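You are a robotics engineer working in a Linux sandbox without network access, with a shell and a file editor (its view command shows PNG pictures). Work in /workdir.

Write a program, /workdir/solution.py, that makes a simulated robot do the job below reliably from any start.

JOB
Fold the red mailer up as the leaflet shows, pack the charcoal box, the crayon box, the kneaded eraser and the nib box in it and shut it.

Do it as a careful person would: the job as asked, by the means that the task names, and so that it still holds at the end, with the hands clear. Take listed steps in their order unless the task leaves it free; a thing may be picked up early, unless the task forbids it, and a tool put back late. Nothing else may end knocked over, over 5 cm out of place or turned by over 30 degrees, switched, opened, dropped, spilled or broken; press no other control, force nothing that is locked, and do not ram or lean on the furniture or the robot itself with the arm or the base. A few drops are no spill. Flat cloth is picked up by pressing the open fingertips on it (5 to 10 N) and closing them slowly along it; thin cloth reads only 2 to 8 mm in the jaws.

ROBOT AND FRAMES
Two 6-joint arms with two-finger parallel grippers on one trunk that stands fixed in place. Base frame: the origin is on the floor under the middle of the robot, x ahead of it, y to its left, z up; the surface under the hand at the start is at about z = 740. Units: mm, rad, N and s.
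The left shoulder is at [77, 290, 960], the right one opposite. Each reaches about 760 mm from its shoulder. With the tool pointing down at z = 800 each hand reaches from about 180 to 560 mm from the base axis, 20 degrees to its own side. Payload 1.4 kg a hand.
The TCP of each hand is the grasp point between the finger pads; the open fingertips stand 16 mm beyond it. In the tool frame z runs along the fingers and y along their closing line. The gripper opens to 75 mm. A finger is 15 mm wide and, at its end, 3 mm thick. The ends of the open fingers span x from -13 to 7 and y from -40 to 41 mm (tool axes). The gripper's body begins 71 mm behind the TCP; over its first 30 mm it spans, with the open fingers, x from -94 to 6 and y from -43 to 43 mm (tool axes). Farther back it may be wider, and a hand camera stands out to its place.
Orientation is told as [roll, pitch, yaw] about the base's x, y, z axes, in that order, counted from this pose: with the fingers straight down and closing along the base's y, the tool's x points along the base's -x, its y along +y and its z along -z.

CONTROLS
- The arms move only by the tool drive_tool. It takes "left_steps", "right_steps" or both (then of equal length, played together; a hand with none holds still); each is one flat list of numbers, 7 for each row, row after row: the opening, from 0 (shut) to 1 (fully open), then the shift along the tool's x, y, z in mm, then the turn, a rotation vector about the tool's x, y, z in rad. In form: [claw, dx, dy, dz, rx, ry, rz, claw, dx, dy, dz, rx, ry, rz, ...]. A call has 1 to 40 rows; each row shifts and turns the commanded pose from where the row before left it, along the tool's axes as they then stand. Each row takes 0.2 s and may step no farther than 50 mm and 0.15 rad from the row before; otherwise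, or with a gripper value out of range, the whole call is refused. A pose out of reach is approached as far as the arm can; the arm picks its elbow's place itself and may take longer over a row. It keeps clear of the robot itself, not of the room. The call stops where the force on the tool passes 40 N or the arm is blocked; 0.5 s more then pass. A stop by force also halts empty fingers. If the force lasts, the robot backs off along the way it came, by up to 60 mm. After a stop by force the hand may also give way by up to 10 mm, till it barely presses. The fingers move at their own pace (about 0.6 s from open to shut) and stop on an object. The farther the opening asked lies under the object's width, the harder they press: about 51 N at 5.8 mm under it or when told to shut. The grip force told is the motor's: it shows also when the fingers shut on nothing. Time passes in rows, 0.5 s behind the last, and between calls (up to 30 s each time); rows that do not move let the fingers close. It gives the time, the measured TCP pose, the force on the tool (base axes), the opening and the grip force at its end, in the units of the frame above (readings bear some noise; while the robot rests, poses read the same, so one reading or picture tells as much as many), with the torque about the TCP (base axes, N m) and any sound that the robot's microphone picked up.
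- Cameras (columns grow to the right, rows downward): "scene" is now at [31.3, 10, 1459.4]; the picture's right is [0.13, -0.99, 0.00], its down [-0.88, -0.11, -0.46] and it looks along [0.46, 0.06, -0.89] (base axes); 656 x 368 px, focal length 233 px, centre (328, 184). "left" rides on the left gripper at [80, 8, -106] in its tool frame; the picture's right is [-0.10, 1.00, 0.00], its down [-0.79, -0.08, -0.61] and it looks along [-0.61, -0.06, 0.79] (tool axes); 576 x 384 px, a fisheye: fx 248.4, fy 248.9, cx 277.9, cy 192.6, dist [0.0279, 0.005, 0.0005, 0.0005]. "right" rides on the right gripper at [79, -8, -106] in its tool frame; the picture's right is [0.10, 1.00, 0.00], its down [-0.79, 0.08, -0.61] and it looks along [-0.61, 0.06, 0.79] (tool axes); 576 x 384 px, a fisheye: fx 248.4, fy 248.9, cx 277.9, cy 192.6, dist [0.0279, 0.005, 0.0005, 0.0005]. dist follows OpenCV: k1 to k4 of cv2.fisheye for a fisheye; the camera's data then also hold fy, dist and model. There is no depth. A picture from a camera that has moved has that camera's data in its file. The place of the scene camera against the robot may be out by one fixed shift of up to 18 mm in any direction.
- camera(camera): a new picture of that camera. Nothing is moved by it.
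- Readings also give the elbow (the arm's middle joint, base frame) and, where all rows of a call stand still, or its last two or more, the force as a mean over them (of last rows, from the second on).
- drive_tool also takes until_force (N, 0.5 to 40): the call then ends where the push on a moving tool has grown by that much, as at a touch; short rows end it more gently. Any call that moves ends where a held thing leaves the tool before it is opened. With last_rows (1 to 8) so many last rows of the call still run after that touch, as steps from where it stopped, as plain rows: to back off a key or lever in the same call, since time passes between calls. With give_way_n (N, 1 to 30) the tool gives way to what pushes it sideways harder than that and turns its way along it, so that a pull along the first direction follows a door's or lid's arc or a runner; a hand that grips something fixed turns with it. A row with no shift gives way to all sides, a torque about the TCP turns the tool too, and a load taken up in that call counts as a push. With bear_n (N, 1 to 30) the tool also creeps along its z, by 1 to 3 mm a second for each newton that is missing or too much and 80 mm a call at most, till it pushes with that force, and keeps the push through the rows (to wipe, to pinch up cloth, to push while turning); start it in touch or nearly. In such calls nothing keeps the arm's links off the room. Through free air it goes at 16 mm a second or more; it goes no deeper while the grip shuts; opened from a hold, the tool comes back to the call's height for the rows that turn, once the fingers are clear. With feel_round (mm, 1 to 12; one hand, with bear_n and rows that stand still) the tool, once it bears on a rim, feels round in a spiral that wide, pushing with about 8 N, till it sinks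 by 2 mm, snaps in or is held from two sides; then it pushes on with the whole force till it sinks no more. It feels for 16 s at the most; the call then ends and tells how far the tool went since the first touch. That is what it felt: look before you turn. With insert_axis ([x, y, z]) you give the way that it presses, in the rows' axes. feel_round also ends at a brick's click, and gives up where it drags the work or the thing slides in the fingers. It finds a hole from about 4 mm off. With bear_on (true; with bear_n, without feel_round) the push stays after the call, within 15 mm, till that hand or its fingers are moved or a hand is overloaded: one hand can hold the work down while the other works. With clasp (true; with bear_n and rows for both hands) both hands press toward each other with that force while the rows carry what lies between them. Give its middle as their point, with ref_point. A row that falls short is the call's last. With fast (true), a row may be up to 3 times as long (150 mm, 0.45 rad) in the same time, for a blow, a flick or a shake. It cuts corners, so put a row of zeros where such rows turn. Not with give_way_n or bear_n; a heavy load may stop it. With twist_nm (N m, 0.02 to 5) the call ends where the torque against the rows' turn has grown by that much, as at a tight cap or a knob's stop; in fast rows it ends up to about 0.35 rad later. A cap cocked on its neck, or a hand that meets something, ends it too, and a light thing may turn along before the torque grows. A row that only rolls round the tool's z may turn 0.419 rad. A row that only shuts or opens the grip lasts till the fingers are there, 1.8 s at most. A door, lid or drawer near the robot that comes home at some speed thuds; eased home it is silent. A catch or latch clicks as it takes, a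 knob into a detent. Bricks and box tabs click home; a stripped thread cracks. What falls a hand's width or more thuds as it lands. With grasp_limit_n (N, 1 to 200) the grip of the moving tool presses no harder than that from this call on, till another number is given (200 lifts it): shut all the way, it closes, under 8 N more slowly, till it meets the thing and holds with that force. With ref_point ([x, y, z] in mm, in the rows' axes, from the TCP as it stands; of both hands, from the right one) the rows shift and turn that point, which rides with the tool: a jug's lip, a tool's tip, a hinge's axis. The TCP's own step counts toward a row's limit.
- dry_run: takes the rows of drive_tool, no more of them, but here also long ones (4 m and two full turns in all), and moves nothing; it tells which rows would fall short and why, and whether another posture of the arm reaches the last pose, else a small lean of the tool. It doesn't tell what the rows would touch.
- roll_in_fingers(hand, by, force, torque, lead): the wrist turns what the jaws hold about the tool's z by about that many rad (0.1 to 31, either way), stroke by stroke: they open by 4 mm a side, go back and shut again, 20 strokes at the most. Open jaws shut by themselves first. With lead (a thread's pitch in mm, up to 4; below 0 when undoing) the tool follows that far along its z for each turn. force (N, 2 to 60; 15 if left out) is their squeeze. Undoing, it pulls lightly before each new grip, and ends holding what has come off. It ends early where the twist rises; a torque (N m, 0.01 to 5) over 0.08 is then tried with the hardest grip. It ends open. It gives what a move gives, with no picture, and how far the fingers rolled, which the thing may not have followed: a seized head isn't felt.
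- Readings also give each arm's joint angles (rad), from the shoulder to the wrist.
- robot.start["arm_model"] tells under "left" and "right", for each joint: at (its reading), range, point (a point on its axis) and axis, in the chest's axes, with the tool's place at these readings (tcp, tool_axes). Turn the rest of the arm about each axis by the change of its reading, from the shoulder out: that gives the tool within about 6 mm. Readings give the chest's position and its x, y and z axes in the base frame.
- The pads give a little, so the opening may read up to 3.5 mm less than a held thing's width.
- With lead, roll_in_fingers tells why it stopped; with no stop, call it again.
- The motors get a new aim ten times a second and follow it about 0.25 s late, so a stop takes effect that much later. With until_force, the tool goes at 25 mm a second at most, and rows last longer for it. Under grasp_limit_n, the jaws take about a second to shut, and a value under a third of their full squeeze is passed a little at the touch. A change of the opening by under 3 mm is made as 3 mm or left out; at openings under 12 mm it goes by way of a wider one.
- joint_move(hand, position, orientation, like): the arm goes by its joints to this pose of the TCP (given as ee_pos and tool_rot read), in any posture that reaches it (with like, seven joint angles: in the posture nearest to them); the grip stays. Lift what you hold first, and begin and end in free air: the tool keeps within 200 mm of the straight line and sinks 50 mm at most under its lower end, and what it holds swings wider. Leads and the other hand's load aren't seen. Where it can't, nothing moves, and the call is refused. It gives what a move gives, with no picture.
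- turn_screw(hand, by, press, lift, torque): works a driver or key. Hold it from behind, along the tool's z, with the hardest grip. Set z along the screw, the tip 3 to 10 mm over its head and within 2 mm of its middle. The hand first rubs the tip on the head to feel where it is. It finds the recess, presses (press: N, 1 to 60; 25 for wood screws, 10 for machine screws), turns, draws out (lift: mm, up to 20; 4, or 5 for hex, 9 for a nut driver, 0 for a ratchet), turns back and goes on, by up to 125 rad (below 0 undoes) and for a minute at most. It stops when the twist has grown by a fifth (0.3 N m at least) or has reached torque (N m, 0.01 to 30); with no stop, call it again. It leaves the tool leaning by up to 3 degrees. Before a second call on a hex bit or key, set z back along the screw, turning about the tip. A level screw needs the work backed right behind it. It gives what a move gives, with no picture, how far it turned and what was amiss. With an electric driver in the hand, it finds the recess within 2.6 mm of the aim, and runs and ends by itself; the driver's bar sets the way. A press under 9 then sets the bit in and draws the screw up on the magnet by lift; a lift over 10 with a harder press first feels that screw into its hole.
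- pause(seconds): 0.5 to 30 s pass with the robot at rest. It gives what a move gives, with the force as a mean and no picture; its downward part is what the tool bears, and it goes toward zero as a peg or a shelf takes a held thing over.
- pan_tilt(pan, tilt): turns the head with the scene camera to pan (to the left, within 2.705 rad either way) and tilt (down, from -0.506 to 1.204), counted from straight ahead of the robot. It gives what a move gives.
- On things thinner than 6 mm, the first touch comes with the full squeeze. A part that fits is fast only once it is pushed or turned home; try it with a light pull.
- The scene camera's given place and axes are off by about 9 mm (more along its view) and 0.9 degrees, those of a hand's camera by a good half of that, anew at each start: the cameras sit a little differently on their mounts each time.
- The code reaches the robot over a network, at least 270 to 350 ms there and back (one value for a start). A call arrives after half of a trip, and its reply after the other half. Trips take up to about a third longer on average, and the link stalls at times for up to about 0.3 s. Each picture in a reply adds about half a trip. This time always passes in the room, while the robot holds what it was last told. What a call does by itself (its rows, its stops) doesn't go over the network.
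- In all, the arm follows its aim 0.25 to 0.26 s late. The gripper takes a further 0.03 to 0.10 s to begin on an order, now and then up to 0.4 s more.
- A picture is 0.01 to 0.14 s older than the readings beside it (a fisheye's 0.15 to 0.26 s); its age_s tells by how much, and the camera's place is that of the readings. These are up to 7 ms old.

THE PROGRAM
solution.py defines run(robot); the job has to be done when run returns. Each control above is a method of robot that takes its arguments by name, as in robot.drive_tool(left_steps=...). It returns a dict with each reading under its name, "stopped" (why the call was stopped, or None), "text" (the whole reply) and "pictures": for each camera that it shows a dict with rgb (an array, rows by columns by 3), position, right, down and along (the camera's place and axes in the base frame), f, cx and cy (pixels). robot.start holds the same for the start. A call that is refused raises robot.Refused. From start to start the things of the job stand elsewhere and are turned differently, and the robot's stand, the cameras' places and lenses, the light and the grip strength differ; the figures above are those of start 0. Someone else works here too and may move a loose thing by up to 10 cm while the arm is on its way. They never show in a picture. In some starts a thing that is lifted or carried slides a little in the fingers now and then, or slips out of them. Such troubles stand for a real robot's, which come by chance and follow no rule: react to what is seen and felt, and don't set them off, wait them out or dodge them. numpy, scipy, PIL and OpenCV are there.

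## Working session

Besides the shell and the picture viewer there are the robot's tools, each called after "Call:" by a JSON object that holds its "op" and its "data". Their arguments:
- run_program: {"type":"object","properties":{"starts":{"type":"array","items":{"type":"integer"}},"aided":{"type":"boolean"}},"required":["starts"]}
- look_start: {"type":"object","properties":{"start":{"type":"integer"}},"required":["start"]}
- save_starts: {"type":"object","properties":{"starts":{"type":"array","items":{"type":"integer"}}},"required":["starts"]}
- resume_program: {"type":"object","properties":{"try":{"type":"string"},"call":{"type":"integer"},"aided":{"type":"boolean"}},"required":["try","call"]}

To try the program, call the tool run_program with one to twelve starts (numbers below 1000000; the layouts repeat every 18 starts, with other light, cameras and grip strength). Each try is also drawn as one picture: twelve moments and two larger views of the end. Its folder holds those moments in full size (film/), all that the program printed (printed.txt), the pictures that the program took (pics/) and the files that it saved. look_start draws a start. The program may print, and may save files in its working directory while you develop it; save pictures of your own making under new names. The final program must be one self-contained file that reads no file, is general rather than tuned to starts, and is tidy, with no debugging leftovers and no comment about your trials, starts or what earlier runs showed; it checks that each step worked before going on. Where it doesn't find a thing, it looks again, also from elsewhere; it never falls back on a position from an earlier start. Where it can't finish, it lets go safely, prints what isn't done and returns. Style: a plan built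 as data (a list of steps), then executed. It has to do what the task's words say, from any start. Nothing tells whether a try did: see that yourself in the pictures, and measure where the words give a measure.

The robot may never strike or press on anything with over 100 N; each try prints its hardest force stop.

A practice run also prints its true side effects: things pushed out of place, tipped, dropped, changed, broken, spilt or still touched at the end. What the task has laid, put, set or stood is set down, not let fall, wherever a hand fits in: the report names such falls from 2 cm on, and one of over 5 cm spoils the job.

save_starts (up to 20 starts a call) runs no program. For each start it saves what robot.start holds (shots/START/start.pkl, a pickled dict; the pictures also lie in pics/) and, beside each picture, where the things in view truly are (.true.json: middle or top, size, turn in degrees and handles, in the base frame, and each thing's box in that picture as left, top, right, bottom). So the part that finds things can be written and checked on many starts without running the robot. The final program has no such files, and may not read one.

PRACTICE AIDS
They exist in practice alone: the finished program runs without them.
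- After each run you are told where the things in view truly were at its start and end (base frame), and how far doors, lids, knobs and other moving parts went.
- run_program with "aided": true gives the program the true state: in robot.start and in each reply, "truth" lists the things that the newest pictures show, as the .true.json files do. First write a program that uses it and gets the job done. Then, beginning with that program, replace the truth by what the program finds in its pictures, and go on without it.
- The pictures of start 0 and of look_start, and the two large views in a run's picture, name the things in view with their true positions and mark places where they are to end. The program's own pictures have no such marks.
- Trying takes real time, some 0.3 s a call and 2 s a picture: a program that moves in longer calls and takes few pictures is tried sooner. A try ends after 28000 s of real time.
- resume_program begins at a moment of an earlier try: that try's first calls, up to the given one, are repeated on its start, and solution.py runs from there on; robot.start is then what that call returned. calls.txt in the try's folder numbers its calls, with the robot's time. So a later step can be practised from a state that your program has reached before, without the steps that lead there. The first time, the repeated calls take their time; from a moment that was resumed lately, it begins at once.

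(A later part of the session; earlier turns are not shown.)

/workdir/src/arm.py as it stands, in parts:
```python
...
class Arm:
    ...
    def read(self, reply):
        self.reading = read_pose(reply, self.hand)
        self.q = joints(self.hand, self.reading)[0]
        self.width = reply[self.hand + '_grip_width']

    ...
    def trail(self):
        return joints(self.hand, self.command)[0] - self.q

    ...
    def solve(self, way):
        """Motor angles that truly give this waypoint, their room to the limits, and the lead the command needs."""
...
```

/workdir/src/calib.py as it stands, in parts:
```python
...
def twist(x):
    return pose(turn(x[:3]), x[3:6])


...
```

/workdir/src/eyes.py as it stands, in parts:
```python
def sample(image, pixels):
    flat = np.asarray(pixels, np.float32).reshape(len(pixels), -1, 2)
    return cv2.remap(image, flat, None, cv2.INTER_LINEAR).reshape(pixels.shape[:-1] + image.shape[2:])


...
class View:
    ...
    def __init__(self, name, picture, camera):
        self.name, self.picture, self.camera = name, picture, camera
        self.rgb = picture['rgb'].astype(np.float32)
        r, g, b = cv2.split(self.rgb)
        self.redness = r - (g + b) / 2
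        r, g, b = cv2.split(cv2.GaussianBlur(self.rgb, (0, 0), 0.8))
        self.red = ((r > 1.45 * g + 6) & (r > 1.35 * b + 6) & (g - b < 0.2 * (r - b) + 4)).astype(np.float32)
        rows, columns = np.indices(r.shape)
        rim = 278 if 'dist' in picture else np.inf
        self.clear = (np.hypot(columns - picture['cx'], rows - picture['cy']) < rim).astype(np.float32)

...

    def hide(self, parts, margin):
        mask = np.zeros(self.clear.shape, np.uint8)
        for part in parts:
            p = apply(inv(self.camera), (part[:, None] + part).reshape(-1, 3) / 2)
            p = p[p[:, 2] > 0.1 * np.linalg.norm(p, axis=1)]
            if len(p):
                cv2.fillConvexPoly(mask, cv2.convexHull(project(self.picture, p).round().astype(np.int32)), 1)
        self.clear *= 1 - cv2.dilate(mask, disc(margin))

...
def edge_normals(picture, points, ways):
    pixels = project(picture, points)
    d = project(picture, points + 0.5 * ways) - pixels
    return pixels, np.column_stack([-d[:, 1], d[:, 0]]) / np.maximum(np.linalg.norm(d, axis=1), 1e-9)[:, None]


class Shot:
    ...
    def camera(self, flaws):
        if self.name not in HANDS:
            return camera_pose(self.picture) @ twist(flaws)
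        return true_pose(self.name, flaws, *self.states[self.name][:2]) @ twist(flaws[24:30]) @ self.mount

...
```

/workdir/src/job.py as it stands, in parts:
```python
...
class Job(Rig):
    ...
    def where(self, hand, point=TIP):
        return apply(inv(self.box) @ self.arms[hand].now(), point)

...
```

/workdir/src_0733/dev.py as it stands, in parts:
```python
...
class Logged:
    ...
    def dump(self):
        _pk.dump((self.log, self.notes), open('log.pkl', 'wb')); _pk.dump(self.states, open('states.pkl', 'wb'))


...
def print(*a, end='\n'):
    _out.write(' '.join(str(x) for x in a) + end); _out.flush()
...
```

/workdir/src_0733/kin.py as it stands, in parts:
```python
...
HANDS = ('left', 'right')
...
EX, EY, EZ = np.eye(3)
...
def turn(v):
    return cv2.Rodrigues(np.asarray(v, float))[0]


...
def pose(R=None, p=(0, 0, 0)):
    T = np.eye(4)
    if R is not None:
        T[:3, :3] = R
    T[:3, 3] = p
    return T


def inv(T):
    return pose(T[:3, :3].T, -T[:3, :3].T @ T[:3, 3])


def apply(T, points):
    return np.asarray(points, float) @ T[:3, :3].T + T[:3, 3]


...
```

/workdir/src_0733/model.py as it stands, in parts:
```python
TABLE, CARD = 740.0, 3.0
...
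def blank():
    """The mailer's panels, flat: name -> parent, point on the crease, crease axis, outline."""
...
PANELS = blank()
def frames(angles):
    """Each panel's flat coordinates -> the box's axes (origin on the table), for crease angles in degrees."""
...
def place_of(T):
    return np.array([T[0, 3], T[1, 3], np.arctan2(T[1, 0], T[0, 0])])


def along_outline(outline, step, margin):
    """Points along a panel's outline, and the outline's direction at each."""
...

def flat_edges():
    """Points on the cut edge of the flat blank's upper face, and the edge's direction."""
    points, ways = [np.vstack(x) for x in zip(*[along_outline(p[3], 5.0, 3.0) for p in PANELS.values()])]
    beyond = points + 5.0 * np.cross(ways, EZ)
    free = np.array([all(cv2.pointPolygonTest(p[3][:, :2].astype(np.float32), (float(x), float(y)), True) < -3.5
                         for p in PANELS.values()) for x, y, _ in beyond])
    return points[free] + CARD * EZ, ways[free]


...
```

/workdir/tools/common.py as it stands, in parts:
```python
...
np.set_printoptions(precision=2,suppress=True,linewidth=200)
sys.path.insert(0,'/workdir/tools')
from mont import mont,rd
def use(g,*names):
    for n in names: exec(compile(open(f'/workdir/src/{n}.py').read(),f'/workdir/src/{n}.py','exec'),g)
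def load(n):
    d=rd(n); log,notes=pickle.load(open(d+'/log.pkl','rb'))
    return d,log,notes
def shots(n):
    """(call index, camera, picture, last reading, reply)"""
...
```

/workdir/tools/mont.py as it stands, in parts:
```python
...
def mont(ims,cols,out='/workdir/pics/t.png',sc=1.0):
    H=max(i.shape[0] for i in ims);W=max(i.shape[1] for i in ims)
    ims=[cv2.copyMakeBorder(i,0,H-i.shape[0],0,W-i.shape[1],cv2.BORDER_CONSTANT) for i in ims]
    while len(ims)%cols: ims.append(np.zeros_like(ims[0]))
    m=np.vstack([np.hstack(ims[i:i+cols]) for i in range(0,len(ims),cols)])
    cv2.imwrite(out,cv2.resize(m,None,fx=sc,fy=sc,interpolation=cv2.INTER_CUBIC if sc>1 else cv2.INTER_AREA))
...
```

```bash
cd /workdir; for d in $(ls -d runs/* | tail -4); do echo $d; cat $d/out.txt; done
```

```text
runs/075_start1
[396.          -8.          -1.53588974] 728.0
25 [  0.2   3.6   3.1   4.9   3.7   2.    2.6   1.7   2.5   1.9   2.7   2.    1.5   1.8   4.8   2.6   2.8   1.6   2.    2.6   2.4   2.7   2.9 147.7   2.5]
27 [0.2 3.5 3.2 4.9 3.7 2.1 2.7 1.6 2.4 1.8 2.4 1.9 1.6 1.8 3.5 2.5 2.8 4.4 2.7 2.8 2.7 2.1 2.4 2.6 3.2 3.3 2.1]
[380.28674053   6.35959887  -1.5118191 ] 6.052203276 {'left': array([-0.0018, -0.0018,  0.002 ,  0.0036,  0.0304, -0.0028,  0.0007,  0.0009,  0.0008,  0.005 ,  0.006 ,  0.0053,  0.0025,  0.0022,  0.0022,  0.0019,  0.0019,  0.001 , -0.0027, -0.0169, -0.0003,
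        5.6398, -3.0262,  4.0677, -0.0081,  0.0026,  0.0008,  3.9334, -1.8383, -4.4435, -0.219 ,  0.2952,  0.1155]), 'right': array([ 0.0079, -0.0157, -0.0017, -0.0616, -0.0095, -0.0159,  0.0007,  0.0008,  0.001 ,  0.0052,  0.0064,  0.0052,  0.0028,  0.0022,  0.0022,  0.001 ,  0.0017,  0.0012, -0.0046, -0.0043, -0.0007,
       -6.018 ,  1.5553, -0.8413, -0.0029, -0.005 , -0.0017, -1.4174, -5.0357,  4.5499, -0.3664,  0.6015,  0.2723]), 'scene': array([-0.0113, -0.0143, -0.0003, -5.8543,  5.5684, 17.4791])}
runs/075_start12
[428.         -72.          -1.11701072] 648.0
27 [0.1 3.3 4.  4.  5.4 3.3 1.6 2.4 2.6 3.8 1.5 5.4 3.  1.6 3.4 2.9 2.7 3.5 2.6 1.7 4.2 2.3 2.3 1.6 2.  2.2 3.6]
27 [0.1 4.  4.2 3.8 5.4 3.3 1.5 2.3 2.7 4.  1.5 5.5 2.8 1.6 2.9 2.9 2.8 3.4 2.5 1.8 4.1 2.4 2.3 1.5 2.1 2.3 3.1]
[420.0493075  -67.39722284  -1.08292755] 6.461696705 {'left': array([-0.0006, -0.0115,  0.0148,  0.0564,  0.0172,  0.006 ,  0.0007,  0.001 ,  0.0007,  0.0059,  0.0057,  0.0053,  0.002 ,  0.0022,  0.0022,  0.0016,  0.0018,  0.0015, -0.0005, -0.013 , -0.0014,
        4.6277,  2.1833,  0.3088,  0.0135,  0.0032, -0.0011,  1.0227,  0.7404, -5.1464, -0.0945,  0.5339,  0.119 ]), 'right': array([ 0.    ,  0.0001, -0.0034,  0.0009, -0.0446,  0.0158,  0.0007,  0.0009,  0.0007,  0.0051,  0.0061,  0.0054,  0.0031,  0.0022,  0.0022,  0.0018,  0.0016,  0.001 , -0.0073, -0.0192, -0.0006,
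       -5.1219, -1.8652,  1.3751,  0.002 , -0.0009,  0.0028,  1.0339, -1.6194, -1.3625,  0.1039,  0.4061,  0.1563]), 'scene': array([-0.0033, -0.0106, -0.0058,  1.2834,  4.0236, 15.0158])}
runs/075_start15
[328.        -36.         -1.3962634] 600.0
27 [0.2 4.1 3.8 3.  2.  2.6 2.9 2.4 3.8 2.5 3.4 4.1 4.1 3.9 2.4 4.  2.6 3.6 2.9 2.8 2.5 3.5 2.8 1.9 2.3 3.1 2.8]
27 [0.2 3.6 3.9 3.  1.8 2.7 3.  2.5 3.8 2.4 3.5 4.  4.  3.7 2.4 4.1 2.6 3.6 2.8 2.9 2.5 3.4 2.9 2.2 2.4 2.8 2.8]
[319.59953621 -24.76261985  -1.37421124] 6.53294815 {'left': array([ 0.0111,  0.0035,  0.0027, -0.0086,  0.0547, -0.0517,  0.0007,  0.001 ,  0.0007,  0.0057,  0.0057,  0.0053,  0.0027,  0.0022,  0.0022,  0.0015,  0.0018,  0.001 , -0.0049, -0.0197, -0.0013,
        5.6603, -5.1975,  6.9067, -0.0088,  0.0032,  0.0084, -2.0536, -0.7143, -0.7273, -0.009 ,  0.6949,  0.2062]), 'right': array([ 0.0041, -0.0033, -0.0017, -0.0469, -0.0032, -0.0572,  0.0006,  0.0008,  0.0007,  0.0053,  0.0063,  0.0052,  0.0026,  0.0022,  0.0022,  0.0015,  0.0018,  0.0006, -0.0032, -0.0091, -0.0013,
       -3.918 ,  4.2503,  3.107 , -0.0004, -0.0095, -0.0093,  6.1255,  0.9419, -3.4331, -0.1635,  0.2662,  0.0945]), 'scene': array([-0.001 , -0.0112, -0.0116, -3.7696,  8.0923,  0.1779])}
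runs/075_start8
[396.          60.           1.95476876] 620.0
27 [0.2 4.4 4.2 2.9 1.2 5.6 3.4 2.9 2.8 1.8 3.9 4.1 3.1 2.4 2.3 2.  4.6 2.1 1.3 1.9 3.  0.8 2.5 2.4 3.5 4.1 2.2]
27 [0.2 4.4 4.1 2.9 1.3 5.6 3.6 3.  2.9 2.  3.9 4.3 3.1 2.3 2.3 2.  4.8 2.1 1.2 2.  2.9 0.8 2.5 2.3 4.2 5.1 2.2]
[398.49426799  60.25000089   1.92949957] 6.410345775 {'left': array([-0.0144, -0.0141,  0.0014,  0.0436, -0.0712,  0.0278,  0.0007,  0.0009,  0.0007,  0.0047,  0.0061,  0.0053,  0.0021,  0.0022,  0.0022,  0.0018,  0.0023,  0.001 ,  0.0019, -0.0087,  0.0005,
        5.2599, -0.0007, -3.6358, -0.0141, -0.0007, -0.0041,  0.1123, -1.8704,  3.4647, -0.0286,  0.099 ,  0.0658]), 'right': array([ 0.0016, -0.0127,  0.0158,  0.0025,  0.0304, -0.0171,  0.0007,  0.0008,  0.0007,  0.0058,  0.0056,  0.0053,  0.0029,  0.0022,  0.0022,  0.0018,  0.0016,  0.0013, -0.001 , -0.0113, -0.0007,
       -3.8902,  0.346 ,  2.126 ,  0.0055, -0.0102, -0.0028,  5.9817,  0.4694,  0.5506, -0.1329,  0.0988,  0.1257]), 'scene': array([ 0.0075, -0.0016,  0.0012,  1.3698,  2.4548, -9.1647])}
```

```bash
cd /workdir && cat tools/mont.py && python - <<'EOF'
import sys;sys.path.insert(0,'tools')
from common import *
for d in sorted(glob.glob('runs/0[2-7]*_start*')):
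    if os.path.exists(d+'/out.txt'):
        t=open(d+'/out.txt').read().split('\n')
        l=[x.split()[0] for x in t if ' look' in x]
        print(d[5:],len(glob.glob(d+'/pics/*.png')),' '.join(l))
EOF
```

```text
import sys,cv2,glob,numpy as np,os
# mont.py run cols scale idx...
def rd(n):
    a=str(n).split('/')
    if a[0]=='last': a[0]=sorted(os.listdir('/workdir/runs'))[-1][:3]
    return sorted(glob.glob(f'/workdir/runs/{int(a[0]):03d}_'+('start'+a[1] if len(a)>1 else '*')))[0]
def mont(ims,cols,out='/workdir/pics/t.png',sc=1.0):
    H=max(i.shape[0] for i in ims);W=max(i.shape[1] for i in ims)
    ims=[cv2.copyMakeBorder(i,0,H-i.shape[0],0,W-i.shape[1],cv2.BORDER_CONSTANT) for i in ims]
    while len(ims)%cols: ims.append(np.zeros_like(ims[0]))
    m=np.vstack([np.hstack(ims[i:i+cols]) for i in range(0,len(ims),cols)])
    cv2.imwrite(out,cv2.resize(m,None,fx=sc,fy=sc,interpolation=cv2.INTER_CUBIC if sc>1 else cv2.INTER_AREA))
if __name__=='__main__':
    d=rd(sys.argv[1]);cols=int(sys.argv[2]);sc=float(sys.argv[3])
    fs=sorted(glob.glob(d+'/pics/*.png'),key=lambda f:int(os.path.basename(f).split('_')[0]))
    fs=[f for f in fs if not os.path.basename(f).startswith('000')]
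    if len(sys.argv)>4:
        a=sys.argv[4]
        if len(sys.argv)>5: fs=[f for f in fs if any(c in os.path.basename(f) for c in sys.argv[5].split(','))]
        fs=eval('fs['+a+']') if ':' in a else [f for f in fs if int(os.path.basename(f).split('_')[0]) in eval('['+a+']')]
    ims=[]
    for f in fs:
        im=cv2.imread(f)
        if 'scene' not in f: im=im[::-1,::-1].copy()
        else: im=cv2.resize(im[110:258,217:439],(576,384),interpolation=cv2.INTER_CUBIC)
        cv2.putText(im,os.path.basename(f)[:-4],(4,18),0,0.6,(0,255,255),2);ims.append(im)
    mont(ims,cols,sc=sc); print(len(fs))
020_start1 8 
021_start1 15 
022_start1 37 
023_start1 23 
024_start1 45 
025_start1 6 3 6 9
026_start1 5 3 6
027_start1 8 
028_start1 19 1 16 19 26 33 40 47 54 61
029_start1 10 0 8 16 24
030_start1 19 0 7 15 23 31 39 47
031_start1 25 0 7 15 23 32 40 48
032_start1 21 0 23 46
033_start1 19 0 7 14 23 32 43 50
034_start1 11 0 7 15 28
035_start1 8 0 14
036_start1 13 0 13 21 31
037_start1 29 0 9 16 23 29 56
038_start1 23 96 105 112 118 123 145
039_start1 24 127 133 138 143 151 175
040_start1 14 176
041_start1 13 2
042_start1 30 2 14 25 34 41 47 52 57 75
043_start1 33 2 14 25 34 41 47 52 60 77
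044_start1 20 102 108 113 119 137
045_start1 8 
046_start1 10 
047_start1 5 
048_start1 13 
049_start1 35 102 108 113 119 126 132 137 143 151 165 172
050_start1 41 119 126 132 137 143 151 166 173 180 187 201
051_start1 14 151 165 173
052_start1 14 151 165 173
053_start1 13 178
054_start1 7 
055_start1 5 
056_start1 6 
057_start1 4 
058_start1 30 151 163 170 172 179 186 198 205 207
059_start1 25 204 212 219 227 239 247
060_start1 12 
061_start1 15 257
062_start1 31 197 220 229 237 244 253 261
063_start1 86 200 227 236 244 251 260 268 285 302 319 336 376
064_start1 10 201 210
065_start1 97 199 208 216 223 231 238 246 253 261 278 295 312 329 394
066_start1 42 397
067_start1 25 365
068_start1 34 333 350 389
069_start1 0 
070_start1 89 205 212 224 232 239 247 254 262 269 277 294 311 328 346 363 390
071_start1 29 360 384 388
072_start1 23 381 385
073_start1 28 350 386 390
074_start1 30 350 389 393
075_start1 36 
075_start12 36 
075_start15 36 
075_start8 36 
```

```bash
cd /workdir && python - <<'EOF'
import sys;sys.path.insert(0,'tools')
from common import *
# list triples of consecutive camera calls scene,left,right
tri=[]
for n in (28,33,34,36,37,42,43,44,49,50,58,59,63,65,70,71,72,73,74):
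    try: S=shots(n)
    except Exception as e: print(n,e);continue
    for a,b,c in zip(S,S[1:],S[2:]):
        if a[0]>0 and [a[1],b[1],c[1]]==['scene','left','right'] and c[0]-a[0]==2:
            tri.append((n,a[0],a[2]['file']))
print(tri)
EOF
grep -n look runs/043_start1/out.txt | cut -c1-220; grep -n look runs/050_start1/out.txt | cut -c1-260
```

```text
[(28, 2, '036_scene.png'), (37, 10, '138_scene.png'), (37, 57, '189_scene.png'), (42, 35, '126_scene.png'), (42, 76, '171_scene.png'), (43, 35, '126_scene.png'), (43, 78, '173_scene.png'), (44, 40, '176_scene.png'), (49, 22, '158_scene.png'), (49, 46, '184_scene.png'), (49, 54, '192_scene.png'), (49, 68, '207_scene.png'), (49, 75, '214_scene.png'), (50, 1, '159_scene.png'), (50, 25, '185_scene.png'), (50, 33, '193_scene.png'), (50, 48, '209_scene.png'), (50, 55, '216_scene.png'), (50, 69, '230_scene.png'), (50, 83, '245_scene.png'), (58, 1, '198_scene.png'), (58, 13, '211_scene.png'), (58, 22, '220_scene.png'), (58, 36, '234_scene.png'), (58, 48, '246_scene.png'), (58, 57, '255_scene.png'), (59, 9, '256_scene.png'), (59, 17, '264_scene.png'), (59, 32, '279_scene.png'), (59, 44, '291_scene.png'), (59, 52, '299_scene.png'), (63, 41, '288_scene.png'), (63, 49, '296_scene.png'), (63, 65, '312_scene.png'), (63, 73, '320_scene.png'), (63, 90, '337_scene.png'), (63, 107, '354_scene.png'), (63, 124, '371_scene.png'), (63, 141, '388_scene.png'), (63, 181, '429_scene.png'), (65, 28, '276_scene.png'), (65, 36, '284_scene.png'), (65, 58, '307_scene.png'), (65, 66, '315_scene.png'), (65, 83, '332_scene.png'), (65, 100, '349_scene.png'), (65, 117, '366_scene.png'), (65, 134, '383_scene.png'), (65, 199, '449_scene.png'), (70, 10, '258_scene.png'), (70, 44, '294_scene.png'), (70, 52, '302_scene.png'), (70, 74, '325_scene.png'), (70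, 82, '333_scene.png'), (70, 99, '350_scene.png'), (70, 116, '367_scene.png'), (70, 133, '384_scene.png'), (70, 151, '402_scene.png'), (70, 168, '419_scene.png'), (70, 195, '446_scene.png'), (71, 15, '423_scene.png'), (71, 39, '447_scene.png'), (71, 43, '451_scene.png'), (72, 36, '445_scene.png'), (72, 40, '449_scene.png'), (73, 5, '413_scene.png'), (73, 41, '450_scene.png'), (73, 45, '454_scene.png'), (74, 5, '413_scene.png'), (74, 44, '453_scene.png'), (74, 48, '457_scene.png')]
1:  2 look  | box [128.  91.  92.] z 1.0 tilt 0 {'tuck': 17.3}
3: 14 look  | box [ 1. -0. -1.] z 0.0 tilt 0 {'tuck': 13.7, 'lid': -1.5, 'back': 83.6, 'back ear L': -11.2, 'back ear R': -11.2}
5: 25 look  | box [ 3.  1. -0.] z 0.0 tilt 0 {'front': 53.1}
6: 34 look  | box [ 2. -3. -0.] z 0.0 tilt 0 {'front': 54.7}
7: 41 look  | box [-0. -0.  1.] z 0.0 tilt 0 {'front': 88.7}
9: 47 look  | box [ 0.  0. -0.] z 0.0 tilt 0 {'front ear R': 74.6}
11: 52 look  | box [ 0.  0. -0.] z 0.0 tilt 0 {'back ear R': 72.1}
15: 60 look  | box [ 2.  1. -1.] z 0.0 tilt 0 {}
23: 77 look  | box [ 1.  0. -0.] z 0.0 tilt 0 {'front ear R': 74.6}
1:119 look  | box [-0. -2. -0.] z 0.0 tilt 0 {}
2:126 look  | box [-0.  4. -0.] z 1.0 tilt 0 {}
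4:132 look  | box [ 0.  0. -0.] z 0.0 tilt 0 {'front ear L': 86.3}
6:137 look  | box [ 0. -1.  1.] z 0.0 tilt 0 {'back ear L': 84.6}
8:143 look  | box [ 0.  0. -0.] z 0.0 tilt 0 {'wing L': 1.2}
10:151 look  | box [ 8.  1. -2.] z 0.0 tilt 0 {}
17:166 look  | box [-3. -0.  1.] z 1.0 tilt 0 {'lid': 0.0, 'back': 88.4}
18:173 look  | box [-20.  21.  -0.] z 0.0 tilt 0 {}
19:180 look  | box [-0. -2.  1.] z 5.0 tilt 5 {}
21:187 look  | box [-6.  3.  1.] z 5.0 tilt 5 {}
26:201 look  | box [ 0.  0. -0.] z 0.0 tilt 0 {'lid': -2.0}
```

```bash
cd /workdir && cat > tools/data.py <<'EOF'
from common import *
import types
def old_shots(g,n):
    """list of (index, Shot, truth dict) of an aided start-1 run"""
    d,log,notes=load(n);st=pickle.load(open(d+'/states.pkl','rb'));S=shots(n)
    keys=sorted(st); 
    moves=[i for i,l in enumerate(log) if l[0]=='drive_tool']
    first=None
    for f in range(0,500):
        if all(f+m in st for m in moves[-1:]) and sum(f+m in st for m in moves)>=.8*len(moves) and max(st)<=f+len(log)-1 and min(st)>=f: first=f;break
    out=[]
    for i,c,p,last,r in S:
        if i==0: continue
        k=[x for x in keys if x<=first+i]
        s=pickle.loads(st[k[-1] if k else keys[0]]);arms={}
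        for h in ('left','right'):
            a=g['Arm'].__new__(g['Arm']);a.__dict__.update(s['arms'][h]);a.read(last);a.mount=MOUNT[h];arms[h]=a
            if np.abs(a.trail()).max()>.4: a.command=a.reading
        out.append((first+i,g['Shot'](c,p,arms),truth(g,r['truth'],OFF(g)),s))
    return out
SHORT={'front wall':'front','back wall':'back','lid':'lid','lid tuck flap':'tuck','tuck flap':'tuck'}
for _t,_n in (('L','left'),('R','right')):
    SHORT.update({_n+' '+k:v+' '+_t for k,v in {'front ear':'front ear','back ear':'back ear','outer wall':'outer','wall top':'top','inner wall':'inner','lid wing':'wing'}.items()})
def truth(g,T,off):
    o={'ang':{},'things':{}}
    for t in T:
        if t['name']=='red mailer': o['box']=off@g['on_table'](*t['centre'][:2],np.radians(t['yaw']));o['tilt']=t['tilt']
        elif 'now' in t: o['ang'][SHORT.get(t['name'][11:],t['name'][11:])]=t['now']
        elif 'centre' in t and 'yaw' in t: o['things'][t['name']]=off@g['on_table'](*t['centre'][:2],np.radians(t['yaw']))@g['pose'](None,(0,0,t['centre'][2]-748))
    return o
_sh,FLAWS1,BOX1=pickle.load(open('/workdir/runs/075_start1/shots.pkl','rb'))
MOUNT={s['name']:s['mount'] for s in _sh if 'mount' in s}
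def OFF(g): return BOX1@g['inv'](g['on_table'](377,3,np.radians(-87)))
def as_shot(g,d):
    s=g['Shot'].__new__(g['Shot']);s.__dict__.update(d);return s
EOF
cat > /tmp/t.py <<'EOF'
import sys;sys.path.insert(0,'/workdir/tools')
from data import *
g={};use(g,'kin','cam','model','calib','shape','eyes','arm','flap','job','survey');globals().update(g)
sets=[]
for n in (28,33,34,36,37,42,43,44,49,50,58,59,63,65,70,71,72,73,74):
    try: S=old_shots(g,n)
    except Exception as e: print(n,repr(e));continue
    grp=[]
    for x in S+[(9999,)]:
        if grp and x[0]-grp[-1][0]>1:
            ang=dict(grp[-1][3].get('ang',{}));fresh={};things={};box=None
            for y in grp: fresh.update(y[2]['ang']);things.update(y[2]['things']);box=y[2].get('box',box)
            ang.update(fresh)
            sets.append(dict(run=n,call=grp[-1][0],shots=[y[1].__dict__ for y in grp],ang=ang,fresh=fresh,box=box,things=things,tilt=grp[-1][2].get('tilt')));grp=[]
        grp.append(x)
pickle.dump(sets,open('/workdir/pics/sets1.pkl','wb'));print(len(sets))
print([(i,s['run'],s['call']) for i,s in enumerate(sets) if len({x['name'] for x in s['shots']})==3])
EOF
python /tmp/t.py
```

```text
28 FileNotFoundError(2, 'No such file or directory')
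33 FileNotFoundError(2, 'No such file or directory')
34 FileNotFoundError(2, 'No such file or directory')
36 FileNotFoundError(2, 'No such file or directory')
37 FileNotFoundError(2, 'No such file or directory')
321
[(5, 42, 37), (19, 42, 78), (25, 43, 98), (41, 43, 141), (55, 44, 140), (61, 49, 122), (68, 49, 146), (69, 49, 154), (74, 49, 168), (75, 49, 175), (76, 50, 122), (83, 50, 146), (84, 50, 154), (89, 50, 169), (90, 50, 176), (92, 50, 190), (97, 50, 204), (98, 58, 154), (102, 58, 166), (104, 58, 175), (106, 58, 189), (110, 58, 201), (112, 58, 210), (114, 59, 207), (115, 59, 215), (118, 59, 230), (121, 59, 242), (122, 59, 250), (135, 63, 239), (136, 63, 247), (139, 63, 263), (140, 63, 271), (144, 63, 288), (148, 63, 305), (152, 63, 322), (156, 63, 339), (168, 63, 379), (178, 65, 226), (179, 65, 234), (185, 65, 256), (186, 65, 264), (190, 65, 281), (194, 65, 298), (198, 65, 315), (202, 65, 332), (222, 65, 397), (224, 70, 208), (234, 70, 242), (235, 70, 250), (241, 70, 272), (242, 70, 280), (246, 70, 297), (250, 70, 314), (254, 70, 331), (258, 70, 349), (263, 70, 366), (271, 70, 393), (276, 71, 363), (283, 71, 387), (284, 71, 391), (294, 72, 384), (295, 72, 388), (296, 73, 355), (306, 73, 389), (307, 73, 393), (308, 74, 355), (319, 74, 392), (320, 74, 396)]
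```

```bash
cd /workdir && python - <<'EOF'
import re
s=open('tools/data.py').read()
s=s.replace("st=pickle.load(open(d+'/states.pkl','rb'));S=shots(n)","S=shots(n);st=pickle.load(open(d+'/states.pkl','rb')) if os.path.exists(d+'/states.pkl') else {}")
s=s.replace("first=None\n    for f in range(0,500):","first=0\n    for f in range(0,500 if st else 0):")
s=s.replace("s=pickle.loads(st[k[-1] if k else keys[0]]);arms={}","s=pickle.loads(st[k[-1] if k else keys[0]]) if st else {'arms':{h:{'hand':h,'command':g['read_pose'](last,h)} for h in ('left','right')}};arms={}")
open('tools/data.py','w').write(s)
EOF
python /tmp/t.py | cut -c1-600
cat > /tmp/v.py <<'EOF'
import sys;sys.path.insert(0,'/workdir/tools')
from data import *
sets=pickle.load(open('/workdir/pics/sets1.pkl','rb'))
ims=[]
for run,call in ((43,98),(49,154),(50,176),(70,280)):
    s=[s for s in sets if s['run']==run and s['call']==call][0]
    for x in s['shots'][-3:]:
        im=x['picture']['rgb'][:,:,::-1]
        im=cv2.resize(im[90:258,202:454],(576,384),interpolation=cv2.INTER_CUBIC) if x['name']=='scene' else im[::-1,::-1]
        ims.append(im.copy())
mont(ims,3)
EOF
python /tmp/v.py
```

```text
383
[(0, 28, 4), (41, 37, 12), (61, 37, 59), (67, 42, 37), (81, 42, 78), (87, 43, 98), (103, 43, 141), (117, 44, 140), (123, 49, 122), (130, 49, 146), (131, 49, 154), (136, 49, 168), (137, 49, 175), (138, 50, 122), (145, 50, 146), (146, 50, 154), (151, 50, 169), (152, 50, 176), (154, 50, 190), (159, 50, 204), (160, 58, 154), (164, 58, 166), (166, 58, 175), (168, 58, 189), (172, 58, 201), (174, 58, 210), (176, 59, 207), (177, 59, 215), (180, 59, 230), (183, 59, 242), (184, 59, 250), (197, 63, 239), (198, 63, 247), (201, 63, 263), (202, 63, 271), (206, 63, 288), (210, 63, 305), (214, 63, 322), (218,
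```

View /workdir/pics/t.png

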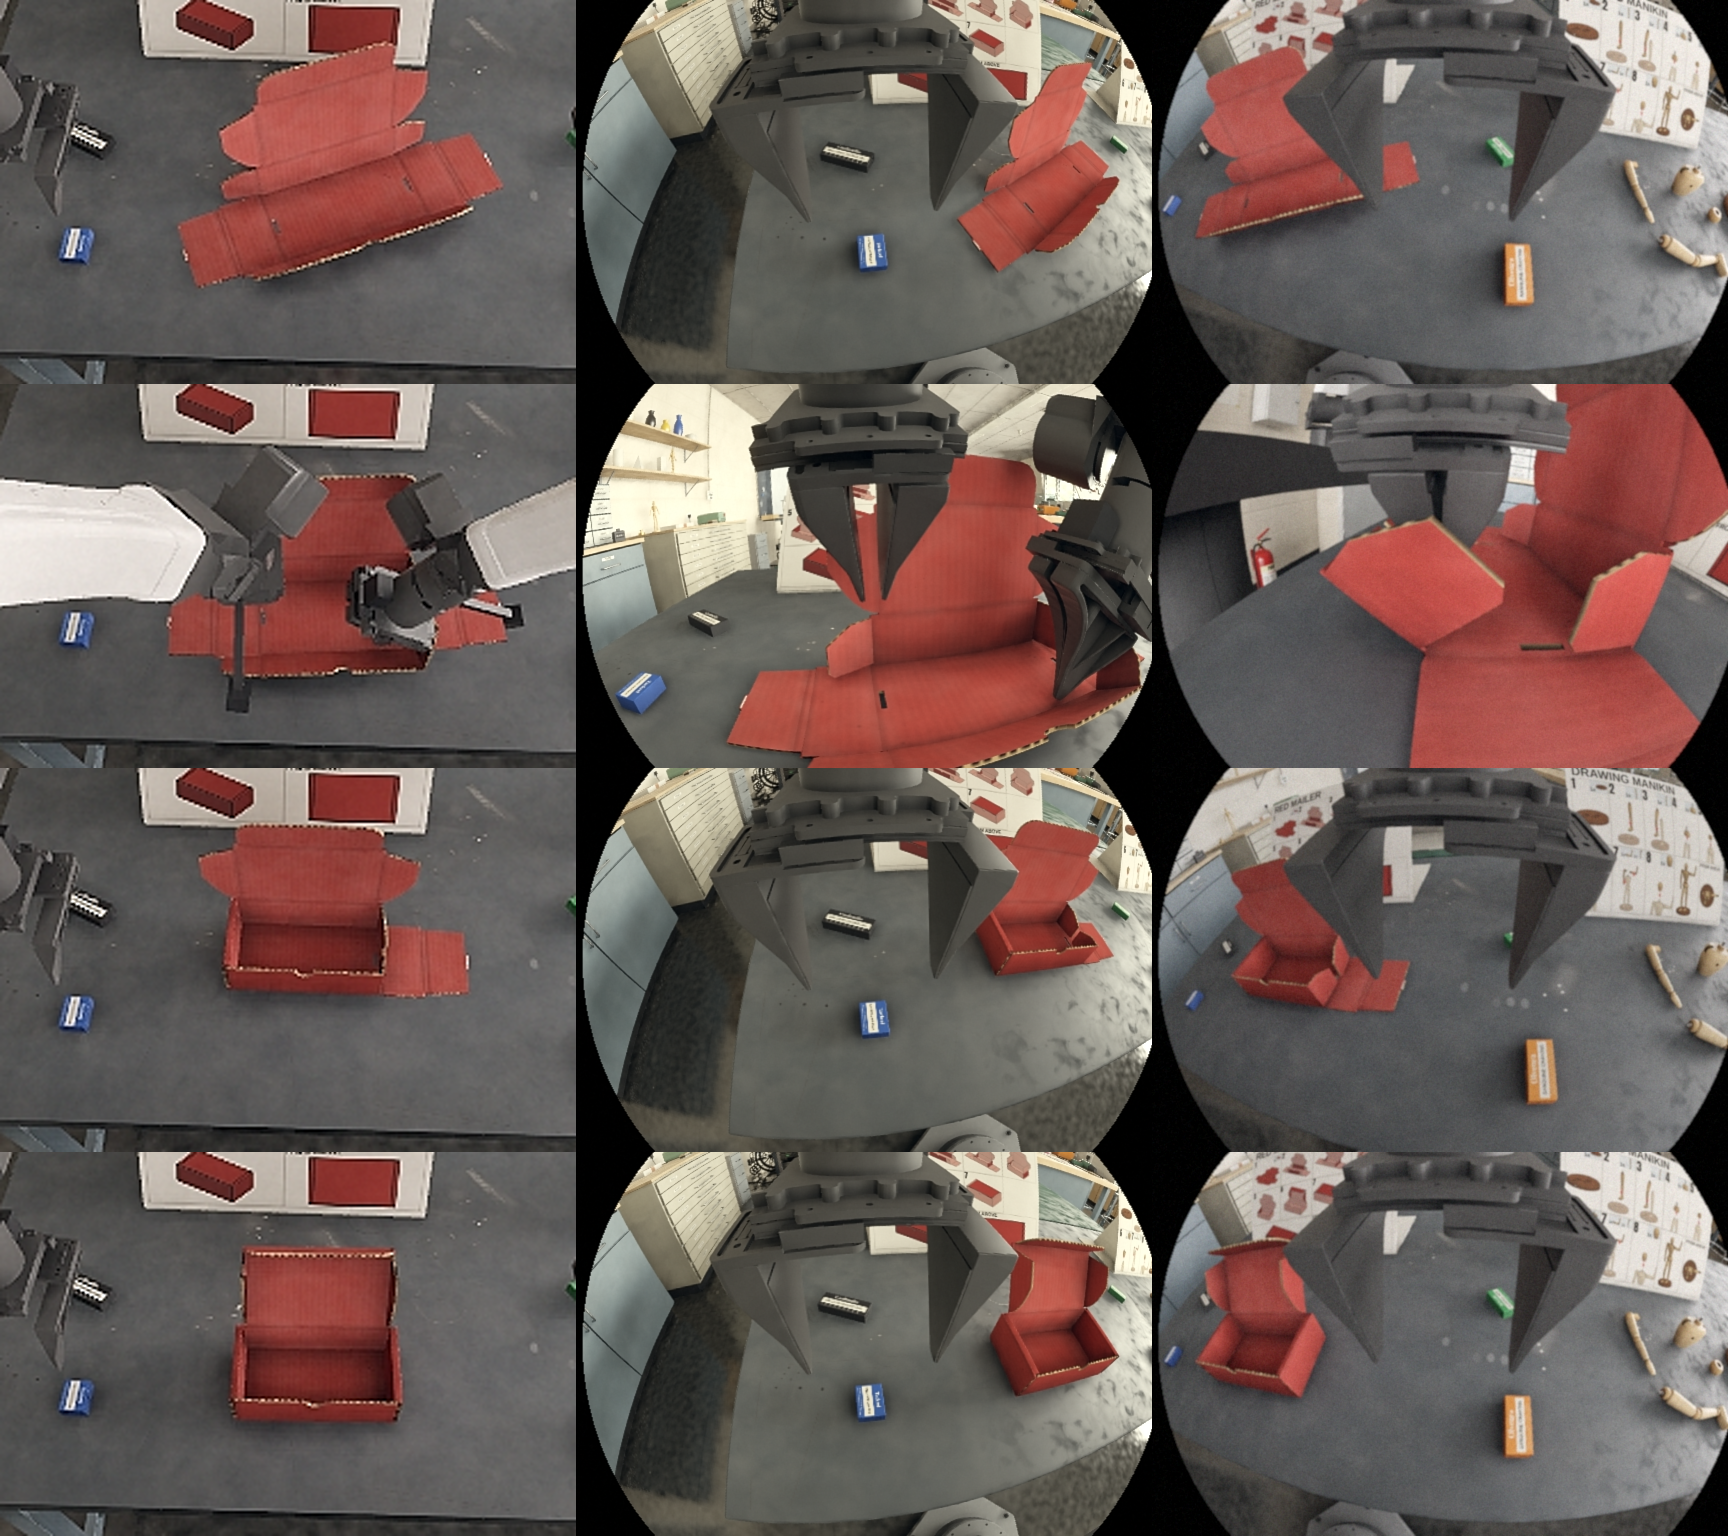

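```bash
cd /workdir && python - <<'EOF'
s=open('src/model.py').read()
i=s.index('def flat_edges')
s=s[:i]+'''def rims():
    """Points round every panel of the flat blank: place, direction, the panel's number, and whether card ends there."""
    points, ways = zip(*[along_outline(outline, 5.0, 3.0) for *_, outline in PANELS.values()])
    owners = np.repeat(np.arange(len(PANELS)), list(map(len, points)))
    points, ways = np.vstack(points), np.vstack(ways)
    cut = np.array([all(cv2.pointPolygonTest(outline[:, :2].astype(np.float32), (float(x), float(y)), True) < -2.0
                        for *_, outline in PANELS.values()) for x, y, _ in points + 3.0 * np.cross(ways, EZ)])
    crease = np.any([(np.abs(np.cross(points - at, axis)[:, 2]) < 0.3) & np.isin(owners, [k, NAMES.index(parent)])
                     for k, (parent, at, axis, _) in enumerate(PANELS.values()) if parent], 0)
    return points, ways, owners, cut, crease


def panel_map():
    """The number of the panel, counted from 1, at each millimetre of the flat blank."""
    numbers = np.zeros((2 * MAP_REACH + 1, 2 * MAP_REACH + 1), np.uint8)
    for k, (*_, outline) in enumerate(PANELS.values()):
        cv2.fillPoly(numbers, [(outline[:, 1::-1] + MAP_REACH).round().astype(np.int32)], k + 1)
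    return numbers


def hangs_on(name):
    return [name] + hangs_on(PANELS[name][0]) if name else []


NAMES, MAP_REACH = list(PANELS), 260
RIM, RIM_WAYS, RIM_PANEL, RIM_OPEN, RIM_CREASE = rims()
PANEL_MAP = panel_map()
MOVED_BY = np.array([[crease in hangs_on(name) for crease in NAMES[1:]] for name in NAMES])
FLAT_EDGES = RIM[RIM_OPEN] + CARD * EZ, RIM_WAYS[RIM_OPEN]
'''
s=s.replace("True) < -2.0","True) < -3.5").replace("points + 3.0 * np.cross","points + 5.0 * np.cross")
open('src/model.py','w').write(s)
s=open('src/eyes.py').read()
s=s.replace("""        rows, columns = np.indices""","""        self.reds = np.dstack([r - g, (r - g) / (r + g + 10)])
        rows, columns = np.indices""")
open('src/eyes.py','w').write(s)
EOF
cat > src/track.py <<'EOF'
def panel_poses(box, angles):
    return box @ np.array(list(frames(angles).values()))


def hits(panels, eye, points):
    """For each panel and each line from an eye to a point, how far along it they meet (1 is at the point)."""
    back = np.linalg.inv(panels)
    start, ways = back[:, :3, :3] @ eye + back[:, :3, 3], back[:, :3, :3] @ (points - eye).T
    t = -start[:, 2:] / (ways[:, 2] + 1e-9)
    x, y = [np.clip(start[:, i, None] + t * ways[:, i] + MAP_REACH + 0.5, 0, 2 * MAP_REACH).astype(int) for i in (0, 1)]
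    return np.where((PANEL_MAP[x, y] == 1 + np.arange(len(panels))[:, None]) & (t > 0), t, np.inf)


class Outline:
    """The mailer's edges that a view should show: where red ends, and cut edges that cross red card as stripes."""

    def __init__(self, view, panels):
        self.view, eye, own = view, view.camera[:3, 3], panels[RIM_PANEL]
        points, ways = [np.einsum('nij,nj->ni', own[:, :3, :3], v) for v in (RIM, RIM_WAYS)]
        points, face = points + own[:, :3, 3], own[:, :3, 2]
        distance = np.linalg.norm(eye - points, axis=1)
        toward = (eye - points) / distance[:, None]
        facing, edge_on = (face * toward).sum(1), (np.cross(ways, face) * toward).sum(1)
        ways = ways * np.sign(facing)[:, None]
        outward = np.cross(ways, toward)
        across = np.linalg.norm(outward, axis=1) + 1e-9
        before, beside = hits(panels, eye, points), hits(panels, eye, points + 5.0 * outward / across[:, None]).min(0)
        before[RIM_PANEL, np.arange(len(RIM))] = np.inf
        stripe = np.isfinite(beside)
        points = points + (CARD / 2 * np.sign(facing) * ~stripe)[:, None] * face
        pixels, normals = edge_normals(view.picture, apply(inv(view.camera), points), ways @ view.camera[:3, :3])
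        keep = ((np.minimum(before.min(0), beside) > 1 - 2.0 / distance) & (across > 0.3) & (distance > 110)
                & (toward @ view.camera[:3, 2] < -0.2) & (sample(view.clear, pixels) > 0.99)
                & (~stripe | (~RIM_CREASE & (edge_on > 0.3))))
        reach = 1.3 + stripe * view.picture['f'] * CARD / 2 * edge_on / across / distance
        self.probes = (reach[:, None] * np.where(stripe[:, None], [-1, 1, 0], [-1, -1, 1]))[keep]
        self.points, self.pixels, self.normals, self.panel = points[keep], pixels[keep], normals[keep], RIM_PANEL[keep]

    def response(self, offsets):
        """How much less red the picture is at each edge than beside it, at offsets along the edge's normal."""
        t = self.probes[:, None, :] + offsets[:, None]
        reds = sample(self.view.reds, self.pixels[:, None, None] + t[..., None] * self.normals[:, None, None])
        return reds[:, :, :2].min(2) - reds[:, :, 2]

    def borne_out(self):
        return np.clip(self.response(np.array([-0.8, 0.0, 0.8]))[..., 1].max(1) / 0.12, 0, 1)

    def offsets(self, window):
        """How far off each edge is found, in pixels, and whether it is found."""
        t = np.arange(-window, window + 0.1, 0.2)
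        fall, share = np.moveaxis(self.response(t), -1, 0)
        merit = fall * (share > 0.06) * (1 - 0.4 * (t / (window + 1)) ** 2)
        best = merit.argmax(1)
        return t[best], (merit.max(1) > 6) & (best > 0) & (best < len(t) - 1)

    def gradients(self):
        return np.column_stack([((self.view.pixels(self.points + 0.1 * e) - self.pixels) * self.normals).sum(1) / 0.1
                                for e in np.eye(3)])


def evidence(views, box, angles):
    """For each edge point that the views should show: how well they bear it out, and its panel's number."""
    panels = panel_poses(box, angles)
    outlines = [Outline(view, panels) for view in views]
    return np.concatenate([o.borne_out() for o in outlines]), np.concatenate([o.panel for o in outlines])


def likeness(views, box, angles):
    return (evidence(views, box, angles)[0] - 0.5).sum()


def fit_mailer(views, box, angles, windows=(6, 4, 3, 2, 2)):
    """Refines the mailer's pose and creases; each camera may be turned a little, too."""
    n = len(NAMES) + 5
    spread = np.r_[0.01, 0.01, 0.1, 15, 15, 0.5, np.full(n - 6, np.radians(4)),
                   np.repeat([0.003 if view.name in HANDS else 0.001 for view in views], 3)]
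    x = np.zeros(len(spread))

    def state():
        return (box @ twist(x[:6]), {**angles, **{name: angles[name] + np.degrees(d) for name, d in zip(NAMES[1:], x[6:n])}},
                [view.turned(spin) for view, spin in zip(views, x[n:].reshape(-1, 3))])
    for window in windows:
        now, creases, turned = state()
        panels, rows, wanted = panel_poses(now, creases), [], []
        axes = np.array([T[:3, :3] @ PANELS[name][2] for name, T in zip(NAMES, panels)])[1:]
        hinges = np.array([apply(T, PANELS[name][1]) for name, T in zip(NAMES, panels)])[1:]
        for k, view in enumerate(turned):
            outline = Outline(view, panels)
            (off, found), g, p = outline.offsets(window if view.name in HANDS else 1 + window / 2), outline.gradients(), outline.points
            J = np.zeros((len(p), len(x)))
            J[:, :6] = np.hstack([np.cross(p - now[:3, 3], g) @ now[:3, :3], g @ now[:3, :3]])
            J[:, 6:n] = (np.cross(p[:, None] - hinges, g[:, None]) * axes).sum(2) * MOVED_BY[outline.panel]
            J[:, n + 3 * k:n + 3 * k + 3] = -np.cross(p - view.camera[:3, 3], g) @ view.camera[:3, :3]
            rows.append(J[found])
            wanted.append(off[found] + J[found] @ x)
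        J, wanted = np.vstack(rows), np.concatenate(wanted)
        for scale in (window, window / 2, window / 3, window / 4):
            weighed = J.T / (1 + ((wanted - J @ x) / scale) ** 2) / 0.7 ** 2
            x = np.linalg.solve(weighed @ J + np.diag(spread ** -2.0), weighed @ wanted)
    return state()
EOF
python - <<'EOF'
s=open('/workdir/src/eyes.py').read()
s=s.replace('''    def hide(self''','''    def turned(self, spin):
        other = copy.copy(self)
        other.camera = self.camera @ pose(turn(spin))
        return other

    def hide(self''')
s=s.replace('''def sample(image, pixels):
''','''def sample(image, pixels):
    if not len(pixels):
        return np.zeros(pixels.shape[:-1] + image.shape[2:], np.float32)
''')
open('/workdir/src/eyes.py','w').write(s)
s=open('/workdir/src/kin.py').read().replace('import re\n','import copy\nimport re\n');open('/workdir/src/kin.py','w').write(s)
EOF
cat > tools/trk.py <<'EOF'
import sys;sys.path.insert(0,'/workdir/tools')
from data import *
import time
g={};use(g,'kin','cam','model','calib','shape','eyes','track','arm','flap','job','survey');globals().update({k:v for k,v in g.items() if k!='FLAWS'})
def draw(views,box,ang,sc=2):
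    ims=[]
    for v in views:
        o=Outline(v,panel_poses(box,ang));b=o.borne_out();k=sc*(2 if v.name=='scene' else 1)
        c=np.median(o.pixels,0) if len(b) else np.array([288,192]);x0,y0=c-np.array([288,224])/k
        im=cv2.warpAffine(v.picture['rgb'][:,:,::-1]*(0.6+.4*v.clear[...,None]),np.array([[k,0,-k*x0],[0,k,-k*y0]]),(576,448),flags=cv2.INTER_CUBIC).clip(0,255).astype(np.uint8)
        for p,q in zip(o.pixels,b): cv2.circle(im,tuple(((p-[x0,y0])*k*16).round().astype(int)),16,(0,255,0) if q>.5 else (255,128,0),-1,cv2.LINE_AA,4)
        ims.append(im if v.name=='scene' else im[::-1,::-1])
    return ims
EOF
cat > /tmp/t.py <<'EOF'
import sys;sys.path.insert(0,'/workdir/tools')
from trk import *
sets=pickle.load(open('/workdir/pics/sets1.pkl','rb'));ims=[];rng=np.random.default_rng(0)
for i,s in enumerate(sets):
    if len({x['name'] for x in s['shots']})<3 or s['run'] in (63,65,49,42,73,72): continue
    views=[as_shot(g,x).view(FLAWS1) for x in s['shots'][-3:]]
    ang={**dict.fromkeys(PANELS,0.),**{k:v for k,v in s['ang'].items() if k in PANELS}}
    t=time.time();b,a,vs=fit_mailer(views,s['box']@pose(turn(rng.normal()*.02*EZ),rng.normal(size=3)*[3,3,0]),{k:v+rng.normal()*2 for k,v in ang.items()});t=time.time()-t
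    print(i,s['run'],s['call'],'%.2fs'%t,'ev %.2f'%evidence(vs,b,a)[0].mean(),(place_of(inv(s['box'])@b)*[1,1,57.3]).round(1),{k:round(a[k]-v) for k,v in s['fresh'].items() if k in a and abs(a[k]-v)>2.5})
    if (s['run'],s['call']) in ((43,98),(50,176),(70,280)): ims+=draw(vs,b,a)
mont(ims,3)
EOF
python /tmp/t.py
```

```text
0 28 4 0.04s ev 0.98 [-0.3  0.1 -0.1] {}
41 37 12 0.04s ev 0.44 [ 0.1 -1.6  0.2] {'wing L': 20, 'back ear L': 5, 'top R': 3}
61 37 59 0.03s ev 0.50 [-0.3  0.7  0.6] {'back ear R': -4, 'wing R': 3, 'back ear L': 9}
87 43 98 0.04s ev 0.94 [-0.8 -1.3  0.6] {}
103 43 141 0.03s ev 0.97 [-1.7 -1.3  0.7] {'front ear R': 5, 'wing R': -3}
117 44 140 0.03s ev 0.94 [-0.9 -1.2  0.2] {'front ear R': 4, 'front': 3, 'wing R': -4}
138 50 122 0.05s ev 0.90 [-2.1 -6.8  0.7] {'inner L': -5, 'inner R': -10, 'front ear L': 7, 'top L': -10, 'top R': -8, 'outer L': 9, 'outer R': 11}
145 50 146 0.03s ev 0.94 [-1.6  0.8 -0. ] {'inner L': 5, 'front ear L': 6}
146 50 154 0.03s ev 0.91 [-1.3  1.3  0.3] {'inner L': 7, 'top L': -4, 'front ear L': 5, 'back ear L': -4, 'top R': -3}
151 50 169 0.03s ev 0.91 [-2.1 -0.3  0.2] {'back ear R': 3, 'top R': -4, 'inner L': -4}
152 50 176 0.04s ev 0.92 [ 0.7 -0.9  0.2] {'top L': -13, 'front ear R': 3}
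154 50 190 0.03s ev 0.41 [ 1.9  0.5 -2.4] {'inner L': 4, 'outer L': 7, 'wing R': 5, 'tuck': -5, 'lid': -12, 'back ear R': 4}
159 50 204 0.03s ev 0.92 [0.6 0.8 0.2] {'top L': -4}
160 58 154 0.03s ev 0.88 [-1.   0.6 -0.4] {'inner L': -3, 'top L': 12, 'front ear L': -4, 'outer L': -3, 'top R': -4}
164 58 166 0.03s ev 0.91 [-1.1  0.9  0.1] {'inner R': -3, 'front ear L': -6}
166 58 175 0.05s ev 0.93 [-0.3 -1.4  0.4] {'top L': -11}
168 58 189 0.03s ev 0.89 [ 0.7  0.6 -0.1] {'inner R': 5, 'top L': -9, 'front': 3, 'front ear R': 6}
172 58 201 0.03s ev 0.91 [0.8 0.2 0.5] {'top L': -5, 'front': 3, 'inner R': 5, 'top R': 7}
174 58 210 0.04s ev 0.94 [ 0.2 -1.   0.3] {'top L': -10, 'top R': -9, 'inner L': -3, 'inner R': -5}
176 59 207 0.03s ev 0.88 [ 1.  -0.3 -0.1] {'top L': -5, 'front': 3, 'inner R': 3, 'top R': 3}
177 59 215 0.04s ev 0.94 [-0.3 -1.2  0.3] {'top L': -10, 'top R': -9, 'outer R': -3, 'inner R': -3, 'back ear R': -9}
180 59 230 0.03s ev 0.86 [1.5 0.9 0.4] {'outer R': -4}
183 59 242 0.03s ev 0.83 [-0.4  0.6  0.7] {'inner R': 3, 'top R': -5, 'outer R': -7, 'front': 3, 'back ear R': -8, 'wing R': -3, 'inner L': 3, 'top L': -4}
184 59 250 0.04s ev 0.91 [-0.6 -0.6  0.7] {'top R': -10, 'top L': -12, 'outer R': -3, 'inner R': -6}
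286 70 208 0.05s ev 0.92 [-0.1 -0.8  0.7] {'top L': 3, 'top R': -14, 'outer R': -3, 'inner L': 10, 'inner R': -3}
296 70 242 0.04s ev 0.91 [2.1 0.2 0.2] {'inner L': -4, 'top L': -7, 'top R': -6}
297 70 250 0.05s ev 0.93 [-0.2 -0.5  0.5] {'top L': -11, 'top R': -15, 'outer R': -3, 'inner L': -3}
303 70 272 0.04s ev 0.88 [0.1 1.9 0.3] {'inner R': -3, 'top R': -10, 'front': 3, 'inner L': 3, 'top L': -5}
304 70 280 0.05s ev 0.91 [0.2 0.  0.7] {'top L': -14, 'top R': -15, 'inner L': -5, 'outer R': -3, 'back ear L': -10}
308 70 297 0.05s ev 0.92 [0.5 0.2 0.7] {'top L': -13, 'top R': -19, 'outer R': -3, 'inner R': -4}
312 70 314 0.05s ev 0.92 [-0.1 -0.4  0.8] {'top L': -12, 'top R': -15, 'front ear R': -8, 'inner L': -3, 'outer R': -3}
316 70 331 0.05s ev 0.91 [ 0.1 -0.5  0.7] {'top L': -13, 'top R': -15, 'outer R': -3, 'inner L': -3, 'inner R': -3}
320 70 349 0.05s ev 0.91 [-0.7 -1.   0.7] {'top L': -12, 'top R': -17, 'inner L': -4, 'outer R': -3, 'inner R': -7}
325 70 366 0.04s ev 0.91 [-0.4 -0.4  0.3] {'tuck': 4, 'wing R': -3, 'top R': -13, 'top L': -16, 'outer R': -3}
333 70 393 0.04s ev 0.91 [-1.1 -0.7  0.3] {'wing L': 7, 'top L': -3, 'outer R': -3, 'tuck': -4}
338 71 363 0.04s ev 0.91 [0.2 1.1 0.5] {'lid': 3, 'top R': -9}
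345 71 387 0.04s ev 0.60 [2.4 0.4 0.4] {'wing R': -5, 'back ear R': -5, 'top L': -3, 'tuck': 4}
346 71 391 0.04s ev 0.55 [1.7 0.6 0.2] {'wing R': -4, 'top R': -4, 'outer R': -3}
370 74 355 0.05s ev 0.90 [-0.4 -0.   0.7] {'top L': -14, 'top R': -17, 'outer R': -3, 'inner R': -5}
381 74 392 0.05s ev 0.94 [-0.1 -0.4  0.4] {'top R': -16, 'top L': -14, 'outer R': -3, 'inner R': -5, 'inner L': -5, 'lid': 10}Traceback (most recent call last):
  File "/tmp/t.py", line 8, in <module>
    t=time.time();b,a,vs=fit_mailer(views,s['box']@pose(turn(rng.normal()*.02*EZ),rng.normal(size=3)*[3,3,0]),{k:v+rng.normal()*2 for k,v in ang.items()});t=time.time()-t
                                          ~~~~~~~~^~~~~~~~~~~~~~~~~~~~~~~~~~~~~~~~~~~~~~~~~~~~~~~~~~~~~~~~~~~
ValueError: matmul: Input operand 0 does not have enough dimensions (has 0, gufunc core with signature (n?,k),(k,m?)->(n?,m?) requires 1)
```

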